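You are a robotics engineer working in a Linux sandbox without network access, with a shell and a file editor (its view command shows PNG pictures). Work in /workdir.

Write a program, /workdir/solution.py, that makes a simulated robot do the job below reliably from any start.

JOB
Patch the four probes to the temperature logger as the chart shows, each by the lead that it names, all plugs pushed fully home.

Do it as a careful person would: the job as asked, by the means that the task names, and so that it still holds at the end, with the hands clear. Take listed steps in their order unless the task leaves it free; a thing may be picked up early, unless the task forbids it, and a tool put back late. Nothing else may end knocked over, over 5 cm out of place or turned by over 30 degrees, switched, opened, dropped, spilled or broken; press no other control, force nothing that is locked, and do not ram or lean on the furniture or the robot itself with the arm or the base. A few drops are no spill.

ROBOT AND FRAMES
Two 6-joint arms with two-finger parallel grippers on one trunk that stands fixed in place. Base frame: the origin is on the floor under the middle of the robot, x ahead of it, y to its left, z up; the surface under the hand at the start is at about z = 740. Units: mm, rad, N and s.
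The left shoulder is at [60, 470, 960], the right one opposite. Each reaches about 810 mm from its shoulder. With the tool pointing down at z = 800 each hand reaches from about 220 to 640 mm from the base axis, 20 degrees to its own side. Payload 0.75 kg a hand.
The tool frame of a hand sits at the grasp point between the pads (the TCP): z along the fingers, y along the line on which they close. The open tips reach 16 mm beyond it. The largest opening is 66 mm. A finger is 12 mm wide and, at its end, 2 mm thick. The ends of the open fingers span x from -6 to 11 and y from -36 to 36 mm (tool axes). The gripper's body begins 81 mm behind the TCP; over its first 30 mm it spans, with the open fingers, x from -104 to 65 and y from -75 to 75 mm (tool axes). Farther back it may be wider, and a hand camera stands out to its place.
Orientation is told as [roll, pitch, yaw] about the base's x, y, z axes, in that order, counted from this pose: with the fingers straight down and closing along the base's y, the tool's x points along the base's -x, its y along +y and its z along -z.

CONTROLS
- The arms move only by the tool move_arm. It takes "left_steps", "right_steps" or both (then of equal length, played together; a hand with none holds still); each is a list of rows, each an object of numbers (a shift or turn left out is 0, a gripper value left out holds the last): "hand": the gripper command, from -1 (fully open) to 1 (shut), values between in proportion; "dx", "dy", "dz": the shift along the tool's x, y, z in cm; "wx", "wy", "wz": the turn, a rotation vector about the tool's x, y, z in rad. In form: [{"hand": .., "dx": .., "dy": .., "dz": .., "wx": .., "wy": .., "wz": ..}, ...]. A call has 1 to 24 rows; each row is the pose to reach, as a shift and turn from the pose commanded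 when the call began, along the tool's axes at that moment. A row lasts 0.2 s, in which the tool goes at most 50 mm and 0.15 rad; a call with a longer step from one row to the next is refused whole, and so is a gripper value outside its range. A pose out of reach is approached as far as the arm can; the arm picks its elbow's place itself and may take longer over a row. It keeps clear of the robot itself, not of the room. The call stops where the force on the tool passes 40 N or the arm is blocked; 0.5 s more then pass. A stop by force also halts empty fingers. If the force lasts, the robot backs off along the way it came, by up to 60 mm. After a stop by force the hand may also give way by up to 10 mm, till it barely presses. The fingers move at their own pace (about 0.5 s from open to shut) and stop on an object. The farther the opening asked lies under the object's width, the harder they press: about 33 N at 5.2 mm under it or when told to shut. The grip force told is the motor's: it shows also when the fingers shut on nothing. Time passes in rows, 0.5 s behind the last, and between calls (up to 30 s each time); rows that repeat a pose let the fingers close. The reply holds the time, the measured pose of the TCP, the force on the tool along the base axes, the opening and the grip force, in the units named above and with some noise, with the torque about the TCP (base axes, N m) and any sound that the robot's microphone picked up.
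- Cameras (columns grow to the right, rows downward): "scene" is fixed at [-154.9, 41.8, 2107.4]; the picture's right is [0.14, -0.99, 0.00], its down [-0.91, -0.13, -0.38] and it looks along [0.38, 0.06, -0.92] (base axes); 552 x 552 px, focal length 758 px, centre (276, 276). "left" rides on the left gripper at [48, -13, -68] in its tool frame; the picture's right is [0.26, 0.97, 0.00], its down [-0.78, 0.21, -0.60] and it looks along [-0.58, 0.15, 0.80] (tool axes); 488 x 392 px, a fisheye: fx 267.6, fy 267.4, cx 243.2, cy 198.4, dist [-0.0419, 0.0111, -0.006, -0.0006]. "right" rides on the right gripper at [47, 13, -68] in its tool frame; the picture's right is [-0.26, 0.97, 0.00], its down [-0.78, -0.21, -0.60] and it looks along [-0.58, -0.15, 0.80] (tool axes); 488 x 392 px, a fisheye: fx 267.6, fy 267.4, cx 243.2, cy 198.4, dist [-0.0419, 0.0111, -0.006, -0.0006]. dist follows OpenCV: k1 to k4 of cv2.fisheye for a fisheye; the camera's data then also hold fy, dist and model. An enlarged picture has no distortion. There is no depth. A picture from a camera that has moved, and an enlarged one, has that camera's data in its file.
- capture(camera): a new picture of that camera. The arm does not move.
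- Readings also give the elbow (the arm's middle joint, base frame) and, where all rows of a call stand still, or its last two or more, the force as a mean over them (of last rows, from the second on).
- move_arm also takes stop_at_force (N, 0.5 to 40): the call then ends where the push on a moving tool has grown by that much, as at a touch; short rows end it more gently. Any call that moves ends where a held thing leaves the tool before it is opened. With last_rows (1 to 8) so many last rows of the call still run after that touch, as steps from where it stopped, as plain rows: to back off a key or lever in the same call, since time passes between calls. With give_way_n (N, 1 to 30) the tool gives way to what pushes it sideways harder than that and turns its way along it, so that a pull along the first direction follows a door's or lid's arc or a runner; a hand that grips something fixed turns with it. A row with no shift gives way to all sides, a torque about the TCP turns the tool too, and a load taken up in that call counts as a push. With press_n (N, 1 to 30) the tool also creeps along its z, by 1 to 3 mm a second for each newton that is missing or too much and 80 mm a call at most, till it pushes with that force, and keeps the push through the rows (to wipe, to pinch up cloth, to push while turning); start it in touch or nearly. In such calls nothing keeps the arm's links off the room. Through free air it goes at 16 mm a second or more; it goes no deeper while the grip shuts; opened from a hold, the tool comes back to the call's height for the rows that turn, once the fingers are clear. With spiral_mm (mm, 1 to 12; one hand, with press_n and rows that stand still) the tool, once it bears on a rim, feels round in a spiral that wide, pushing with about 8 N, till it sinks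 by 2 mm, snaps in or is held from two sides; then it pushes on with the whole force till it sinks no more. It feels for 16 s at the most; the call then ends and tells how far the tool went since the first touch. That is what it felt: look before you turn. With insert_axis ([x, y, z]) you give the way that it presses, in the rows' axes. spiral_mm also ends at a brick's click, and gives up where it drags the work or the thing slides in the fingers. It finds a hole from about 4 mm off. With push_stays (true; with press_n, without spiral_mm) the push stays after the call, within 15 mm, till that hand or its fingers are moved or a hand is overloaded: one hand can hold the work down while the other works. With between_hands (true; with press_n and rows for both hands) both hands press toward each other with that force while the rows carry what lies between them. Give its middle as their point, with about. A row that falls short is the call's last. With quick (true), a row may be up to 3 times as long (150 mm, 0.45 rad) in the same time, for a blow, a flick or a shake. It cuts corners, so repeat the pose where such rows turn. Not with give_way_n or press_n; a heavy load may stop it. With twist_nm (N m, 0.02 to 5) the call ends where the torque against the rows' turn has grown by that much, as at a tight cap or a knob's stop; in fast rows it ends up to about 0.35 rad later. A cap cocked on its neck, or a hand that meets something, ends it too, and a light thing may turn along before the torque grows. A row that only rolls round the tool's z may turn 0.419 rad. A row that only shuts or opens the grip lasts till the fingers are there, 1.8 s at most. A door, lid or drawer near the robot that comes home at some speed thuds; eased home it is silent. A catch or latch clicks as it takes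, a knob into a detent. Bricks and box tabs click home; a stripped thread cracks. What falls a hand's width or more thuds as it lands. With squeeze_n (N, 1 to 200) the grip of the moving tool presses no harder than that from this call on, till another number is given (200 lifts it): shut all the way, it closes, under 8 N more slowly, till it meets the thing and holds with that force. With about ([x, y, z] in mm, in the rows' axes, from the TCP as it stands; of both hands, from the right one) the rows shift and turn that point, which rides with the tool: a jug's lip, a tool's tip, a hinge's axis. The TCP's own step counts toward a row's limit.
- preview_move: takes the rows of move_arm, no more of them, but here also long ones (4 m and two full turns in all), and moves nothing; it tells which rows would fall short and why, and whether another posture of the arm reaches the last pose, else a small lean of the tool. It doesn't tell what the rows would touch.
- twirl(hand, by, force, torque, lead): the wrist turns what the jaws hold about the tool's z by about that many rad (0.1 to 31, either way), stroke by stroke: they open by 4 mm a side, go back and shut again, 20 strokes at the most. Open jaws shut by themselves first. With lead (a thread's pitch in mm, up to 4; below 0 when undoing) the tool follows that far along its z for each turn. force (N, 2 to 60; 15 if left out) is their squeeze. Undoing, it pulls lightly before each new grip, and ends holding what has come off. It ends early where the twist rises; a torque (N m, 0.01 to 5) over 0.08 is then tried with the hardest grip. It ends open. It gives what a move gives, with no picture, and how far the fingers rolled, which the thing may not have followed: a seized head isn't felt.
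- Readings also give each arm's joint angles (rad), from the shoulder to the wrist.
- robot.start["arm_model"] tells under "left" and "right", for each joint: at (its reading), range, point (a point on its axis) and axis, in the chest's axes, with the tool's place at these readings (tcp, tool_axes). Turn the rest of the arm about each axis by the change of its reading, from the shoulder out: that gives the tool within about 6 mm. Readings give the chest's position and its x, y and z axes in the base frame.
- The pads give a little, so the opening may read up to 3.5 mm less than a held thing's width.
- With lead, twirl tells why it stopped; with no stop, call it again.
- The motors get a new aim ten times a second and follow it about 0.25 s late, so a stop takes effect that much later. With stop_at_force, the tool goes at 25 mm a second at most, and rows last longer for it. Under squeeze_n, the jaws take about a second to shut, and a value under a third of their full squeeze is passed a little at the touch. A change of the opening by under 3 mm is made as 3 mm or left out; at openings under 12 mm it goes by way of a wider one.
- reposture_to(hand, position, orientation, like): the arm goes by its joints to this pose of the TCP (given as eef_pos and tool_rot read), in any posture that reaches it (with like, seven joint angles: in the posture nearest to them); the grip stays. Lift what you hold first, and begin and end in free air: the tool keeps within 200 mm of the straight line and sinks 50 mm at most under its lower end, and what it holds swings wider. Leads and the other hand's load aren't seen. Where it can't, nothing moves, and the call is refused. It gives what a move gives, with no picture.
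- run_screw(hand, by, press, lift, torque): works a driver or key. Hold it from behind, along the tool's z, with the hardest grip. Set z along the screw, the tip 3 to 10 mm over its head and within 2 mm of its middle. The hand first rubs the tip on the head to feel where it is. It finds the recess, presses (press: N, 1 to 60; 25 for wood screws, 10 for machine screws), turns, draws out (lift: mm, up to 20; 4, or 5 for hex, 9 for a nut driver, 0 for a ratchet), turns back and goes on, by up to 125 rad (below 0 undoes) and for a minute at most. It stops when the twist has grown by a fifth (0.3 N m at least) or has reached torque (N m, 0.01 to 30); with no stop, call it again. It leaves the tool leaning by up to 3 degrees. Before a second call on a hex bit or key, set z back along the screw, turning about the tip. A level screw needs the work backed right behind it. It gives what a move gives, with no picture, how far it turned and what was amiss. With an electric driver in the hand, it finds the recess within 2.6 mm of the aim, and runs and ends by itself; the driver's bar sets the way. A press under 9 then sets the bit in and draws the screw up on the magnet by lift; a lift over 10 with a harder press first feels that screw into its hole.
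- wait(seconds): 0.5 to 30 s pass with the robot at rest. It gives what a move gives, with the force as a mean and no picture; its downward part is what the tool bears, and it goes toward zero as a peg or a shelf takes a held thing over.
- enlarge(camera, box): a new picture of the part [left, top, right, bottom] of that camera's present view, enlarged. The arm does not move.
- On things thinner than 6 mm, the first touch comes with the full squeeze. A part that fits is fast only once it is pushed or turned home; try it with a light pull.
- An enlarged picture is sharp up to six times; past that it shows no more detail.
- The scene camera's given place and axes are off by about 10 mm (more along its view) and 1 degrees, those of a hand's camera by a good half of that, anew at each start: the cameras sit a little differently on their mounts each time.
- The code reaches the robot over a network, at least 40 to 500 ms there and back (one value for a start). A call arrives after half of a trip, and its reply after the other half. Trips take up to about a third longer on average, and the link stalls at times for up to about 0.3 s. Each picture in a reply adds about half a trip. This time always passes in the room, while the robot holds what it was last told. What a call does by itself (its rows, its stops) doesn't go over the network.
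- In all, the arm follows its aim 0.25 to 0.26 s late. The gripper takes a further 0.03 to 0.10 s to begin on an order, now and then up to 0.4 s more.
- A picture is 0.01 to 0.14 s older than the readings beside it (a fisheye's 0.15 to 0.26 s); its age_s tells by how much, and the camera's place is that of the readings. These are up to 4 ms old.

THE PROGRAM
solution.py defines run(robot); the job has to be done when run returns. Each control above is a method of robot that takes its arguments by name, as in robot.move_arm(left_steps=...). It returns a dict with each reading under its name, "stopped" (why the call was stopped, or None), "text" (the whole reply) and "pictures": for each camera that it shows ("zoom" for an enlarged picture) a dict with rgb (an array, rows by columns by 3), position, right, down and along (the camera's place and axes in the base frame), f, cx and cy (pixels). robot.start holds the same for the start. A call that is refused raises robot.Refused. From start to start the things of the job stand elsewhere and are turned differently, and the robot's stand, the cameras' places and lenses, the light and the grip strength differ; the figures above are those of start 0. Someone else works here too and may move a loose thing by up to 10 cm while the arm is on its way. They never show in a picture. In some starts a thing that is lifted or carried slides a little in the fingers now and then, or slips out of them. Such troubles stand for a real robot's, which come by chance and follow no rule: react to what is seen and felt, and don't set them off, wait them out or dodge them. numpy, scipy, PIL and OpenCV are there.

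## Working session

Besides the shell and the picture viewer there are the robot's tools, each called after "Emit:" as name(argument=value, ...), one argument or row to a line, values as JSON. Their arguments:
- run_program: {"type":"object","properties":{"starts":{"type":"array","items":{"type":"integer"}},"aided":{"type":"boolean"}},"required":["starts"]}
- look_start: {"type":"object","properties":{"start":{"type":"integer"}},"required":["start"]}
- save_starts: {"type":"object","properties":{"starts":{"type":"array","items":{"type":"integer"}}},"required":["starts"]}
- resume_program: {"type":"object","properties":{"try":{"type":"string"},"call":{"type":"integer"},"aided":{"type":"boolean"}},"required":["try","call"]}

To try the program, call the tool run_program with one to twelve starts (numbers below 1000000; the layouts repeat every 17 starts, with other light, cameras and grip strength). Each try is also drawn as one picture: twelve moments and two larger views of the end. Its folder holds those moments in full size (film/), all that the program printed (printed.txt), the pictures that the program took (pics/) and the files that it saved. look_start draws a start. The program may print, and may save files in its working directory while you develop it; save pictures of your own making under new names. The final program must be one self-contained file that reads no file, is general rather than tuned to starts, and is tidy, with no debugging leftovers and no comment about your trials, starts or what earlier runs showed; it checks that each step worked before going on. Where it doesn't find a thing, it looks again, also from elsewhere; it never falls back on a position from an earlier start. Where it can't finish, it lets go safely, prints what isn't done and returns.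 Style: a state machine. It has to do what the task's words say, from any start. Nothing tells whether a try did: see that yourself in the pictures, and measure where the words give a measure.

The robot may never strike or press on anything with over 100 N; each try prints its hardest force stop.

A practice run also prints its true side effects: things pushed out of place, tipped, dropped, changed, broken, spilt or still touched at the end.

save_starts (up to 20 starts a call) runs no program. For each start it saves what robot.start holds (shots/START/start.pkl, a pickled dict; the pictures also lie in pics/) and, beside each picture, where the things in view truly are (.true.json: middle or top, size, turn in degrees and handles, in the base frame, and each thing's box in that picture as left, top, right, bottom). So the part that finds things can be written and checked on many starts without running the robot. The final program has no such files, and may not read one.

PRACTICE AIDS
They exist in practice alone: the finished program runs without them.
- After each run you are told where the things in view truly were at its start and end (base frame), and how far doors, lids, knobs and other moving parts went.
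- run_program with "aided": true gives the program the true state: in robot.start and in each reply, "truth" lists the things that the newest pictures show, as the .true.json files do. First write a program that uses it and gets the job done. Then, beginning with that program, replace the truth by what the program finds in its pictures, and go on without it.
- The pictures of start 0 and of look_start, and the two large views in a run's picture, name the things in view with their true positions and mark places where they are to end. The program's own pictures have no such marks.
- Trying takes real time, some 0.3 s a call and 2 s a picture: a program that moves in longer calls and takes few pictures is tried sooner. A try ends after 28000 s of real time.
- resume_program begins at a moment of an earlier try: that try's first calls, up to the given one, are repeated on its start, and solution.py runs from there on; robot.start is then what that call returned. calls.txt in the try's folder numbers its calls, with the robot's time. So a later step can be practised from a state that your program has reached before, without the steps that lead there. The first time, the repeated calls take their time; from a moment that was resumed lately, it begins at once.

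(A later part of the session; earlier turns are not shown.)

```bash
cd /workdir && wc -l src/*.py && cat dev/t23.py && ls runs | tail -20
```

```text
   16 src/_head.py
  190 src/a_geometry.py
   63 src/b_kinematics.py
  173 src/c_models.py
  209 src/d_arm.py
  283 src/e_vision.py
   80 src/f_chart.py
  183 src/g_plan.py
  713 src/z_run.py
 1910 total
import sys; sys.path.insert(0,'/workdir/dev')
from core import *
data=pickle.load(open('dev/layouts.pkl','rb'))
chart={'yellow':(0,2),'red':(1,0),'blue':(2,3),'green':(3,1)}
for k,(pb,lb,found) in data.items():
    job=Job.__new__(Job); job.left,job.right=job.arms=arms_of(shot(k)); job.maps={}
    for a in job.arms: a.boxes={True:Box(pb,True),False:Box(lb,False)}
    job.ends=[End(c,p,i) for c,s in chart.items() for p,i in zip((True,False),s)]
    for e in job.ends:
        e.arm=a=job.arms[e.side<0]; e.box=a.boxes[e.pale].pose
        if (e.colour,int(e.side<0)) in found: P=found[e.colour,int(e.side<0)].copy(); P[2,3]=a.table+7; e.sightings={a:P}
    line=f'{k:2d}'
    while loose:=[e for e in job.ends if not e.home]:
        c=min({e.colour for e in loose},key=lambda c:job.rank(c,loose))
        line+=' '+c[0]+''.join(f'[{e.colour[0]}{int(e.side<0)}]' for e in loose if job.lies_under(e,c))
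        for e in loose:
            if e.colour==c:
                g=job.grip_for(e,e.arm)
                if g and (g.by_boot or g.cost>6):
                    r=Rotation.from_matrix(g.tool[:3,:3]@DOWN).as_euler('ZXY'); line+=f'({int(e.side<0)}{"B"*g.by_boot} y{r[0]:.1f} r{r[1]:.1f} t{-r[2]:.2f} c{g.cost:.0f})'
        for e in loose:
            if e.colour==c: e.home=True
    print(line)
012_start8
012_start9
013_start3
014_start3
015_start3
016_start0
016_start11
016_start3
016_start5
017_start5
018_start0
018_start13
018_start14
018_start5
019_start0
019_start11
019_start13
019_start15
019_start5
019_start6
```

```bash
cd /workdir && cat src/_head.py src/a_geometry.py src/b_kinematics.py src/c_models.py src/d_arm.py
```

```text
"""Patch four probes to a temperature logger as the chart shows.

The hand cameras find the boxes, the chart and the leads. Both hands take a lead by its plugs, carry
it to its sockets and push each plug in till it snaps. The job runs as a state machine (class Job).
"""
from collections import namedtuple
from enum import Enum, auto
from functools import lru_cache
from itertools import permutations, product

import cv2
import numpy as np
from numpy.linalg import inv, norm
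from scipy.ndimage import map_coordinates
from scipy.spatial import cKDTree
from scipy.spatial.transform import Rotation
# --------------------------------------------------------------------------- geometry

X, Y, Z = np.eye(3)
GREY = np.ones(3) / 3


def unit(v):
    v = np.asarray(v, float)
    return v / np.maximum(np.linalg.norm(v, axis=-1, keepdims=True), 1e-9)


def frame(place=(0, 0, 0), axes=np.eye(3)):
    """A pose as a 4 x 4 matrix."""
    pose = np.eye(4)
    pose[:3, :3], pose[:3, 3] = axes, place
    return pose


def turn(rotvec):
    return frame(axes=cv2.Rodrigues(np.asarray(rotvec, float))[0])


def rotvec(pose):
    return Rotation.from_matrix(pose[:3, :3]).as_rotvec()


def nudge(six):
    """The pose that turns by six[:3] and shifts by six[3:]."""
    return frame(six[3:]) @ turn(six[:3])


def apply(pose, points):
    return np.asarray(points, float) @ pose[:3, :3].T + pose[:3, 3]


def gap_between(a, b):
    """Distance and angle between two poses."""
    return norm(a[:3, 3] - b[:3, 3]), norm(rotvec(inv(a) @ b))


def raised(pose, height):
    return frame(height * Z) @ pose


def heading(pose):
    return np.arctan2(pose[1, 0], pose[0, 0])


def wrapped(angle, about=0.0):
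    """The same angle, within half a turn of another."""
    return (angle - about + np.pi) % (2 * np.pi) - np.pi + about


def grid(*ranges):
    return np.stack(np.meshgrid(*ranges, indexing="ij"), -1).reshape(-1, len(ranges))


# --------------------------------------------------------------------------- pictures

class View:
    """A picture and the pose of its camera; fix corrects that pose in the camera's own axes."""

    def __init__(self, picture, fix=np.eye(4)):
        axes = np.stack([picture[key] for key in ("right", "down", "along")], 1)
        self.pose = frame(picture["position"], Rotation.from_matrix(axes).as_matrix()) @ fix
        self.focal = np.array([picture["f"], picture.get("fy", picture["f"])])
        self.centre = np.array([picture["cx"], picture["cy"]]) - 0.5
        self.dist = picture.get("dist") if picture.get("model") == "fisheye" else None
        self.rgb = np.asarray(picture.get("rgb", np.zeros((1, 1, 3))), np.float32)

    @property
    def eye(self):
        return self.pose[:3, 3]

    def project(self, points):
        local = (np.asarray(points, float) - self.eye) @ self.pose[:3, :3]
        if self.dist is None:
            flat = local[..., :2] / np.maximum(local[..., 2:], 1e-3)
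        else:
            radius = np.maximum(norm(local[..., :2], axis=-1, keepdims=True), 1e-9)
            angle = np.minimum(np.arctan2(radius, local[..., 2:]), 1.5)
            bent = angle * (1 + sum(k * angle ** (2 * i + 2) for i, k in enumerate(self.dist)))
            flat = local[..., :2] * bent / radius
        return flat * self.focal + self.centre

    def rays(self, pixels):
        """Directions through pixels of an enlarged (undistorted) picture."""
        flat = (np.asarray(pixels, float) - self.centre) / self.focal
        return unit(np.concatenate([flat, np.ones_like(flat[..., :1])], -1)) @ self.pose[:3, :3].T

    def holds(self, pixels, margin=1.0):
        size = np.array(self.rgb.shape[1::-1]) - 1
        return np.all((pixels >= margin) & (pixels <= size - margin), -1)


def sample(image, pixels):
    """Bilinear values of a colour image."""
    where = [pixels[..., 1], pixels[..., 0]]
    return np.stack([map_coordinates(image[..., k], where, order=1, mode="nearest") for k in range(3)], -1)


def smooth(image, sigma):
    return cv2.GaussianBlur(np.ascontiguousarray(image, np.float32), (0, 0), sigma)


# An outline is an array of samples, each a point, a tangent, the way in which the picture rises
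# across the edge, and the mix of red, green and blue that rises.

def edge(start, end, count, towards, mix=GREY):
    points = start + np.linspace(0, 1, count)[:, None] * (end - start)
    return np.stack(np.broadcast_arrays(points, unit(end - start), towards, mix), 1)


def ring(centre, radius, outward, count, mix=GREY):
    """A circle about the x axis; the picture rises outward (1) or inward (-1)."""
    angles = np.arange(count) * 2 * np.pi / count
    spokes = np.outer(np.cos(angles), Y) + np.outer(np.sin(angles), Z)
    return np.stack(np.broadcast_arrays(centre + radius * spokes, np.cross(X, spokes), outward * spokes, mix), 1)


def project_outline(view, pose, outline):
    """Pixels of an outline, and there the unit normals that point to its brighter side."""
    points, tangents, towards = outline[:, 0], outline[:, 1], outline[:, 2]
    pixels, ahead, beside = view.project(apply(pose, [points, points + 0.1 * tangents, points + 0.1 * towards]))
    normals = unit((ahead - pixels)[:, ::-1] * [1, -1])
    return pixels, normals * np.sign(np.sum(normals * (beside - pixels), 1))[:, None]


def find_edges(image, pixels, normals, mixes, reach):
    """Along each normal, the offset to the best rising edge and its steepness."""
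    steps = np.arange(-np.ceil(reach) - 1.5, np.ceil(reach) + 1.6, 0.5)
    profile = np.sum(sample(image, pixels[:, None] + steps[:, None] * normals[:, None]) * mixes[:, None], -1)
    slope, steps = profile[:, 2:] - profile[:, :-2], steps[1:-1]
    inner = slope[:, 1:-1]
    peak = (inner >= slope[:, :-2]) & (inner >= slope[:, 2:])
    best = np.argmax(np.where(peak, inner, 0) * np.exp(-0.5 * (steps[1:-1] / reach) ** 2), 1)
    rows = np.arange(len(best))
    before, at, after = (slope[rows, best + k] for k in range(3))
    shift = np.clip(0.5 * (before - after) / np.minimum(before - 2 * at + after, -1e-6), -1, 1)
    return steps[best + 1] + 0.5 * shift, np.where(peak[rows, best], at, 0)


Fit = namedtuple("Fit", "pose found sigma")


def fit_outline(view, image, outline_at, guess, pivot, spread, reaches, start=None, faint=0.25):
    """Move a model till its outline lies on the image's edges.

    The pose may differ from guess by about spread (turns, then shifts, in the pivot's axes).
    Returns the pose, which outline samples met an edge, and the spread that is left.
    """
    spread = np.asarray(spread, float)
    relative = inv(pivot) @ guess
    offset = np.eye(4) if start is None else inv(pivot) @ start @ inv(relative)
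    six = np.r_[rotvec(offset), offset[:3, 3]]
    steps = np.diag([1e-4] * 3 + [1e-2] * 3)
    for reach in reaches:
        pose = pivot @ nudge(six) @ relative
        outline = outline_at(pose)
        if len(outline) < 8:
            return Fit(pose, np.zeros(1, bool), spread)
        pixels, normals = project_outline(view, pose, outline)
        offsets, steepness = find_edges(image, pixels, normals, outline[:, 3], reach)
        steepness *= view.holds(pixels, 3)
        usable = steepness > max(faint * np.percentile(steepness, 85), 1.0)
        targets = np.sum(pixels * normals, 1) + offsets

        def misses(value):
            moved = apply(pivot @ nudge(value) @ relative, outline[:, 0])
            return np.sum(view.project(moved) * normals, 1) - targets

        for scale in (reach, reach / 2, reach / 3, reach / 3):
            miss = misses(six)
            slopes = np.stack([(misses(six + step) - miss) / step.sum() for step in steps], 1)
            weights = usable / (1 + (miss / scale) ** 2) ** 2 / (0.8 + 0.4 * reach) ** 2
            normal = slopes.T @ (slopes * weights[:, None]) + np.diag(spread ** -2.0)
            six = six - np.linalg.solve(normal, slopes.T @ (weights * miss) + six / spread ** 2)
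    found = usable & (np.abs(misses(six)) < 1.0)
    return Fit(pivot @ nudge(six) @ relative, found, np.sqrt(np.diag(inv(normal))))


def best_shift(view, image, outline, pose, shifts, width):
    """Of some shifts in the base frame, the one that lays the outline on the best edges: score and pose."""
    _, normals = project_outline(view, pose, outline)
    pixels = view.project(apply(pose, outline[:, 0]) + shifts[:, None])
    soft = smooth(image, 0.6 * width)
    rise = sample(soft, pixels + width * normals) - sample(soft, pixels - width * normals)
    rise = np.sum(rise * outline[:, 3], -1)
    scores = np.mean(np.sign(rise) * np.sqrt(np.abs(rise)) * view.holds(pixels), 1)
    return scores.max(), frame(shifts[np.argmax(scores)]) @ pose
# --------------------------------------------------------------------------- kinematics

DOWN = np.diag([-1.0, 1.0, -1.0])       # the tool's axes with the fingers straight down
MOVING = [0, 1, 3, 4, 5, 6]             # the third of the seven joint readings is a dummy


class Linkage:
    """Forward and inverse kinematics of one arm, from the model that the robot gives."""

    def __init__(self, model, chest):
        self.rest = np.array(model["at"])[MOVING]
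        self.limits = np.array(model["range"])[MOVING]
        self.points = apply(chest, model["point"])[MOVING]
        self.axes = unit(np.array(model["axis"])[MOVING] @ chest[:3, :3].T)
        self.tool = chest @ frame(model["tcp"], Rotation.from_matrix(np.transpose(model["tool_axes"])).as_matrix())

    def forward(self, joints):
        """The tool's pose, and how it turns and shifts with each joint."""
        chain, points, axes = np.eye(4), [], []
        for point, axis, change in zip(self.points, self.axes, joints - self.rest):
            points.append(apply(chain, point))
            axes.append(chain[:3, :3] @ axis)
            link = turn(axis * change)
            link[:3, 3] = point - link[:3, :3] @ point
            chain = chain @ link
        pose = chain @ self.tool
        return pose, np.vstack([np.transpose(axes), np.cross(axes, pose[:3, 3] - points).T])

    def solve(self, pose):
        """Joint angles for a pose with the elbow up and the wrist bent down; None out of reach."""
        shoulder, elbow, wrist = self.points[[1, 2, 4]]
        upper, fore = norm(elbow - shoulder), norm(wrist - elbow)
        reach = apply(pose @ inv(self.tool), wrist) - shoulder
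        span = norm(reach)
        if not abs(upper - fore) + 1 < span < upper + fore - 1:
            return None

        def bearing(v):
            return np.arctan2(v[1], v[0])

        def dip(v):
            return np.arctan2(norm(v[:2]), v[2])

        def opposite(a, b, c):
            return np.arccos((a * a + b * b - c * c) / (2 * a * b))

        joints = self.rest.copy()
        joints[0] += self.axes[0, 2] * (bearing(reach) - bearing(wrist - shoulder))
        for sign, v in ((1, reach), (-1, wrist - shoulder)):
            joints[1] += sign * (dip(v) - opposite(upper, norm(v), fore))
            joints[2] -= sign * opposite(upper, fore, norm(v))
        joints[3:] = 0
        straight, slopes = self.forward(joints)
        roll, bend = slopes[:3, 3], slopes[:3, 4]
        basis = np.stack([np.cross(bend, roll), bend, roll], 1)
        rest = basis.T @ pose[:3, :3] @ straight[:3, :3].T @ basis
        joints[3:] = (np.arctan2(rest[1, 2], rest[0, 2]), np.arccos(np.clip(rest[2, 2], -1, 1)),
                      np.arctan2(rest[2, 1], -rest[2, 0]) * np.sign(slopes[:3, 5] @ roll))
        return joints

    def slack(self, joints):
        """The least angle that any joint has left to the end of its range."""
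        return min(np.min(joints - self.limits[:, 0]), np.min(self.limits[:, 1] - joints))
# --------------------------------------------------------------------------- the things and their outlines

TABLE_Z = 740.0
TIP_Z = 16.0                            # the fingertips, in the tool frame
FULL_GAP = 66.0
PLUG_HALF = np.array([15.0, 7.0, 7.0])  # a plug's body; its x points along the pin
PLUG_ROUND = 2.5
PIN_LENGTH = 10.0
BOOT_LENGTH = 10.0                      # the black sleeve where the cord leaves the body
BOOT_RADII = (3.05, 4.8)
CORD_RADIUS = 2.0
LEAD_LENGTH = 555.0                     # with the bodies of both plugs
PITCH = 56.0                            # from socket to socket
SOCKET_Z = 42.0
RING_RADII = (3.25, 9.15, 10.6)          # the hole, the bright ring and the dark rim round it

# A lead's look against the grey-balanced table: its hue, how vivid it is at the least (blue has to
# outdo the logger), and the mix of red, green and blue that shows its edges.
Look = namedtuple("Look", "hue vivid mix")
COLOURS = {"red": Look(0, 1.0, X - Y), "yellow": Look(87, 1.0, Y - Z),
           "green": Look(158, 1.0, Y - X), "blue": Look(245, 1.5, Z - X)}


def finger_outline(gap):
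    """The edges of both fingertips as the hand's camera sees them, in the tool frame."""
    parts = []
    for side in (1, -1):
        flip = np.array([1, side, 1])
        near, far = np.array([5.44, gap / 2, TIP_Z]), np.array([-4.35, gap / 2, TIP_Z])
        outer, inner = np.array([0.204, 0.435, -1]), np.array([-0.352, 0.096, -1])
        corner = near + 1.93 * Y
        parts += [edge((corner + 2 * outer) * flip, (corner + 16 * outer) * flip, 14, X + Z),
                  edge((near - 1.5 * X) * flip, (far + 1.5 * X) * flip, 10, (Z - Y) * flip),
                  edge((far + 2 * inner) * flip, (far + 24 * inner) * flip, 14, (-X - Y) * flip)]
    return np.concatenate(parts)


def behind_fingers(points, eye, gap, margin):
    """Which points (tool frame) the fingers hide from the eye."""
    depths = np.arange(0.0, 72.0, 1.5)
    share = (TIP_Z - depths - eye[2]) / np.maximum(points[:, 2:] - eye[2], 1e-3)
    x, y = (eye[k] + share * (points[:, k:k + 1] - eye[k]) for k in (0, 1))
    y = np.abs(y) - gap / 2
    inside = ((share < 1) & (x > -4.35 - 0.352 * depths - margin) & (x < 5.44 + 0.21 * depths + margin)
              & (y > 0.096 * depths - margin) & (y < 2 + 0.44 * depths + margin))
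    return inside.any(1)


@lru_cache(maxsize=None)
def gripper_hull(gap):
    """Points on the outside of the fingers, their rail, the cameras and the wrist, in the tool frame."""
    depths = np.arange(0.0, 97.0, 8.0)
    width = gap / 2 + np.minimum(2 + 0.42 * depths, 26)
    lines = np.linspace(np.maximum(-4.4 - 0.352 * depths, -26), np.minimum(5.5 + 0.21 * depths, 22), 3)
    fingers = [np.stack([x, side * width, TIP_Z - depths], 1) for x in lines for side in (1, -1)]
    return np.concatenate(fingers + [grid([-25, 32], np.arange(-75, 76, 15), [-81, -95, -108]),
                                     grid([-104, -80, -55], [-24, 0, 24], [-92, -128]),
                                     grid([45, 65], [-25, 0, 25], [-58, -85]),
                                     grid([-32, 32], [-36, 36], [-130, -165, -200])])


def behind_block(points, eye, low, high):
    """Which points an upright block, given by two corners, hides from the eye."""
    sight = points - eye
    sight = np.where(np.abs(sight) < 1e-6, 1e-6, sight)
< truncated lines 335-354 >
... eye in the plug's frame."""
    mix = COLOURS[colour].mix
    core, body = PLUG_HALF - PLUG_ROUND, []
    for k, axis in enumerate(np.eye(3)):
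        others = [i for i in range(3) if i != k]
        for signs in grid((1, -1), (1, -1)):
            middle = np.zeros(3)
            middle[others] = signs * core[others]
            sight = (eye - middle) * (1 - axis)
            lean = min(PLUG_ROUND / norm(sight), 1.0)
            for way in (1, -1):
                normal = lean * unit(sight) + way * np.sqrt(1 - lean ** 2) * np.cross(axis, unit(sight))
                if np.all(normal[others] * signs >= 0):
                    touch = middle + PLUG_ROUND * normal
                    body.append(edge(touch - core[k] * axis, touch + core[k] * axis, int(3 * core[k]), -normal, mix))
    body = np.concatenate(body)
    base, end = -PLUG_HALF[0], -PLUG_HALF[0] - BOOT_LENGTH
    body = body[~behind_rod(body[:, 0], eye, (end, base), np.add(BOOT_RADII, 0.7))]

    sight = unit(eye * (1 - X))
    boot = []
    for way in (1, -1):
        lean = BOOT_RADII[1] / norm(eye[1:])
        slope = (BOOT_RADII[1] - BOOT_RADII[0]) / BOOT_LENGTH
        lean = np.clip(lean + slope * (eye[0] - base) / norm(eye[1:]), -1, 1)
        normal = lean * sight + way * np.sqrt(1 - lean ** 2) * np.cross(X, sight)
        boot.append(edge(end * X + BOOT_RADII[0] * normal, base * X + BOOT_RADII[1] * normal, 14, normal)[1:-4])
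    boot = np.concatenate(boot)
    parts = [body, boot[~behind_plug(boot[:, 0], eye, 0.3)]]
    if eye[0] < base - 10:
        collar = ring(base * X, BOOT_RADII[1], 1, 48, mix)
        rim = ring(end * X, BOOT_RADII[0], 1, 48)
        clear = np.abs(rim[:, 0] @ np.cross(X, sight)) > CORD_RADIUS
        parts += [collar[collar[:, 2] @ sight > 0.3], rim[clear & (rim[:, 2] @ sight < 0)]]
    return np.concatenate(parts)


def socket_place(index):
    """A socket in its box's frame: x into the face, y to the left, z up, from the middle of the row."""
    return (1.5 - index) * PITCH * Y


def loop_between(first, second):
    """Points along a lead, seen from above, when its plugs are in the sockets at two places."""
    angles = np.linspace(0, np.pi, 60)
    across, out = np.sign(np.cos(angles)) * np.abs(np.cos(angles)) ** 0.8, np.abs(np.sin(angles)) ** 0.8
    loops = [(first + second + np.outer(across, first - second)) / 2 - np.outer(out, depth * X)
             for depth in range(40, 280, 5)]
    return min(loops, key=lambda loop: abs(norm(np.diff(loop, axis=0), axis=1).sum() - LEAD_LENGTH))


def socket_outline(index, pale_face):
    centre = socket_place(index)
    rings = [ring(centre, RING_RADII[0], 1, 16), ring(centre, RING_RADII[1], -1, 40)]
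    return np.concatenate(rings + [ring(centre, RING_RADII[2], 1, 40)] * pale_face)


class Block:
    """An upright block, given by two corners in the frame of its pose."""

    def __init__(self, pose, low, high):
        self.pose, self.low, self.high = pose, np.array(low), np.array(high)

    def hides(self, points, eye, margin=0.0):
        """Which points the block hides, with its face put forward by a margin."""
        to_block = inv(self.pose)
        return behind_block(apply(to_block, points), apply(to_block, eye), self.low - margin * X, self.high)

    def distances(self, points):
        """How far points are from the block; below 0 inside it."""
        local = apply(inv(self.pose), points)
        outside = np.maximum(self.low - local, local - self.high)
        return norm(np.maximum(outside, 0), axis=-1) + np.minimum(outside.max(-1), 0)


class Box(Block):
    """The pale probe box or the dark logger; its pose is that of the middle of its row of sockets."""

    def __init__(self, pose, pale):
        depth, height = (80, 95) if pale else (120, 130)
        super().__init__(pose, (0, -122, -SOCKET_Z - 30), (depth, 122, height - SOCKET_Z))
        self.pale = pale

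    def socket(self, index):
        return self.pose @ frame(socket_place(index))

    def plug_in(self, index):
        """The space that a seated plug and the start of its cord take up."""
        return Block(self.socket(index), (-46, -8, -9), (0, 8, 8))
# --------------------------------------------------------------------------- the arms

ROW_KEYS = ("dx", "dy", "dz", "wx", "wy", "wz")
DEAD_BAND = np.array([4.5, 4.3, 6.5, 2.0, 2.0, 3.5]) / 1000     # rad that a joint lags by friction,
LOADED_BAND = np.array([0, 0.015, 0, 0, 0, 0]) / 1000           # and more for each mm that the arm reaches out
LAG_FADES = 22.0                                                # s in which a joint creeps after its aim
STIFFNESS = np.array([80.0, 200, 200, 50, 110, 20]) * 1000      # N mm per rad
STAND_FRONT, STAND_TOP, STAND_POSTS = 178.0, 838.0, 400.0       # its x and z, and the y where the arms' posts begin


class Setback(Exception):
    """A step did not work; the state machine decides how to go on."""


def tool_pose(place, yaw=0.0, tilt=0.0, roll=0.0):
    """Fingers down, then tilted forward, rolled about the forward line and turned about the vertical."""
    return frame(place) @ turn(yaw * Z) @ turn(roll * X) @ turn(-tilt * Y) @ frame(axes=DOWN)


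def play(plans, gap=None, **options):
    """Command equally long lists of poses, a row each, for one arm or both. Returns the last reply."""
    arms = list(plans)
    for first in range(0, len(plans[arms[0]]), 24):
        parts = {arm: plans[arm][first:first + 24] for arm in arms}
        reply = arms[0].robot.move_arm(**{f"{arm.name}_steps": arm.rows(parts[arm], gap) for arm in arms}, **options)
        if "out of reach" in reply["text"]:
            reply = dict(reply, stopped=reply["stopped"] or "a pose is out of reach")
        for arm in arms:
            arm.moved(reply, parts[arm][-1])
        if reply["stopped"]:
            break
    return reply


def go(routes, gap=None, step=40.0):
    """Move one arm or both through free air, by way of equally many poses."""
    plans = {arm: [arm.aim] for arm in routes}
    for ends in zip(*routes.values()):
        legs = [(arm, plans[arm][-1], end) for arm, end in zip(routes, ends)]
        count = max(len(arm.path(start, end, step)) for arm, start, end in legs)
        for arm, start, end in legs:
            plans[arm] += arm.path(start, end, step, count)
    count = max(map(len, plans.values())) + 1
    reply = play({arm: (aims + aims[-1:] * count)[1:count] for arm, aims in plans.items()}, gap)
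    if reply["stopped"]:
        raise Setback(f"a move was stopped ({reply['stopped']})")


def off_stand(points):
    """How far points are from the space that the robot keeps free round its stand and its shoulders."""
    top = np.where(np.abs(points[:, 1]) > STAND_POSTS, STAND_TOP + 70, STAND_TOP)
    return np.maximum(points[:, 0] - STAND_FRONT, points[:, 2] - top).min()


class Arm:
    """One arm with its gripper and camera. Poses are in the base frame as this arm reads it."""

    def __init__(self, robot, name):
        self.robot, self.name, self.side = robot, name, 1 if name == "left" else -1
        start = robot.start
        chest = frame(start["chest position"], np.transpose(start["chest axes"]))
        self.linkage = Linkage(start["arm_model"][name], chest)
        self.read(start)
        self.aim = self.pose
        self.lag = self.sag = np.zeros(6)   # what the joints are behind their aims, by friction and otherwise
        self.lens = {key: value for key, value in start["pictures"][name].items() if key != "rgb"}
        self.lens_size = np.array(start["pictures"][name]["rgb"].shape[1::-1])
        self.mount = inv(self.pose) @ View(self.lens).pose
        self.fix = np.eye(4)                # how the camera truly sits on its mount
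        self.balance = np.ones(3)           # gains that turn the table grey
        self.bias = 2.8 * unit(TIP_Z * Z - self.mount[:3, 3])   # blur shrinks a plug, so it looks farther off
        self.floor = TABLE_Z + PLUG_HALF[2]                     # the height that this arm reads for a lying plug
        self.boxes = {}                     # by their paleness, where this arm has seen them

    @property
    def table(self):
        """The table's height as this arm reads it."""
        return self.boxes[self.side > 0].pose[2, 3] - SOCKET_Z

    @property
    def band(self):
        return DEAD_BAND + LOADED_BAND * norm((self.pose[:3, 3] - self.linkage.points[1])[:2])

    def clearance(self, points):
        return min(box.distances(points).min() for box in self.boxes.values())

    def read(self, reply):
        def value(key):
            return np.array(reply[f"{self.name}_{key}"], float)

        self.pose = frame(value("eef_pos"), Rotation.from_euler("xyz", value("tool_rot")).as_matrix() @ DOWN)
        self.gap, self.force, self.time = float(value("finger_gap")), value("ft_force"), reply["t"]

    def rows(self, aims, gap):
        steps = [inv(self.aim) @ aim for aim in aims]
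        hand = {} if gap is None else {"hand": float(np.clip(1 - 2 * gap / FULL_GAP, -1, 1))}
        return [dict(zip(ROW_KEYS, map(float, np.r_[step[:3, 3] / 10, rotvec(step)])), **hand) for step in steps]

    def moved(self, reply, aim):
        """Take in a move's readings, and reckon how far each joint now lags behind its aim."""
        poses, then = [self.aim, aim, self.pose], self.time
        self.read(reply)
        joints = [self.linkage.solve(pose) for pose in poses + [self.pose]]
        self.aim = self.pose if reply["stopped"] else aim
        if reply["stopped"] or any(angles is None for angles in joints):
            self.lag = self.sag = np.zeros(6)
            return
        asked, made = joints[1] - joints[0], joints[3] - joints[2]
        lag = self.lag * np.exp(-max(self.time - then - 3, 0) / LAG_FADES) + asked - made
        self.lag = np.where(np.abs(made) > 0.02, np.sign(made), np.clip(lag / self.band, -1, 1)) * self.band
        self.sag = joints[1] - joints[3] - self.lag

    def angles(self, pose):
        joints = self.linkage.solve(pose)
        if joints is None:
            raise Setback("a pose is out of reach")
        return joints

    def ease(self, pose, gap=None):
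        """The least angle that a pose leaves to a joint's stop, a straight wrist or (at 50 mm a rad) the stand."""
        joints = self.linkage.solve(pose)
        if joints is None:
            return -1.0
        hull = apply(pose, gripper_hull(round(self.gap if gap is None else gap)))
        return min(self.linkage.slack(joints), joints[4] - 0.2, off_stand(hull) / 50)

    def path(self, start, end, step, count=1):
        """Rows along a straight line; the tool turns the way its joints would take it."""
        first, last = self.angles(start), self.angles(end)
        distance, angle = gap_between(start, end)
        count = int(np.ceil(max(distance / step, angle / 0.11, np.abs(last - first).max() / 0.2, count)))
        while True:
            aims = [start]
            for share in np.arange(1, count) / count:
                between = self.linkage.forward(first + share * (last - first))[0]
                aims.append(frame(start[:3, 3] + share * (end - start)[:3, 3], between[:3, :3]))
            aims.append(end)
            if all(gap_between(a, b)[1] < 0.14 for a, b in zip(aims, aims[1:])):
                return aims[1:]
            count += 2

    def go(self, *poses, gap=None, step=40.0):
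        go({self: poses}, gap, step)

    def shift_aim(self, change, step=8.0):
        """Move the aim of each joint by an angle."""
        aim = self.angles(self.aim)
        end = self.linkage.forward(aim + change)[0] @ inv(self.linkage.forward(aim)[0]) @ self.aim
        return play({self: self.path(self.aim, end, step) + [end]})

    def slopes(self, point):
        """How the tool turns, and a point of it shifts, with each joint."""
        _, slopes = self.linkage.forward(self.angles(self.pose))
        slopes[3:] += np.cross(slopes[:3].T, self.pose[:3, :3] @ point).T
        return slopes

    def creep(self, target, point, way):
        """A short, exact move of a point of the tool; along way it may be less exact.

        A joint's aim leads by what friction holds back. That is least certain where a joint turns
        back, so the three heavy joints stay still when the others can do nearly as well.
        """
        weights = np.diag([70.0] * 3 + [1.0] * 3)
        weights[3:, 3:] -= 0.6 * np.outer(way, way)
        effects = weights @ self.slopes(point)
        wanted = effects @ (self.angles(target) - self.angles(self.pose))
        plans = []
        for heavy in product((False, True), repeat=3):
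            moving, step = np.r_[heavy, [True] * 3], np.zeros(6)
            step[moving] = np.linalg.lstsq(effects[:, moving], wanted, rcond=None)[0]
            doubt = moving * np.where(step * self.lag > 0, 0.001, 0.003) * norm(effects, axis=0)
            plans.append((np.hypot(norm(effects @ step - wanted), norm(doubt)), step, moving))
        _, step, moving = min(plans, key=lambda plan: plan[0])
        lead = self.band * np.clip(step * norm(effects, axis=0) / 0.4, -1, 1)
        reply = self.shift_aim(moving * (step + lead - self.lag))
        if reply["stopped"]:
            raise Setback(f"a move was stopped ({reply['stopped']})")

    def press(self, target, point, way, force):
        """Move along way to a pose, and aim so far beyond it that a point of the tool pushes with a force."""
        wanted, slopes, sag = self.angles(target), self.slopes(point)[3:], self.sag
        lead = self.band * np.clip((wanted - self.angles(frame(-3 * way) @ target)) / 0.002, -1, 1)
        reply = self.shift_aim(wanted + sag + lead + force @ slopes / STIFFNESS - self.angles(self.aim), 4)
        if not reply["stopped"]:
            self.sag = sag
        return reply

    def set_gap(self, gap, **options):
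        play({self: [self.aim] * 2}, gap, **options)

    def look(self, points, margin=0.0):
        """An enlarged picture of the given points and a margin (mm) round them."""
        camera = View(self.lens)
        camera.pose = self.pose @ self.mount @ self.fix
        points = np.reshape(points, (-1, 3))
        pixels = camera.project(points)
        pad = margin * camera.focal[0] / norm(points - camera.eye, axis=1, keepdims=True)
        low = np.clip((pixels - pad).min(0), 0, self.lens_size - 60)
        return self.enlarge(np.r_[low, np.clip((pixels + pad).max(0), low + 60, self.lens_size)])

    def enlarge(self, box):
        """A picture of this hand's camera with the table's tint taken out; .tool is the tool's pose in it."""
        reply = self.robot.enlarge(camera=self.name, box=[int(side) for side in box])
        view = View(reply["pictures"]["zoom"], self.fix)
        view.tool, view.gap = view.pose @ inv(self.mount @ self.fix), self.gap
        tint = table_tint(view, self.boxes.values())
        self.balance = self.balance if tint is None else tint
        view.rgb = view.rgb * self.balance.astype(np.float32)
        return view
```

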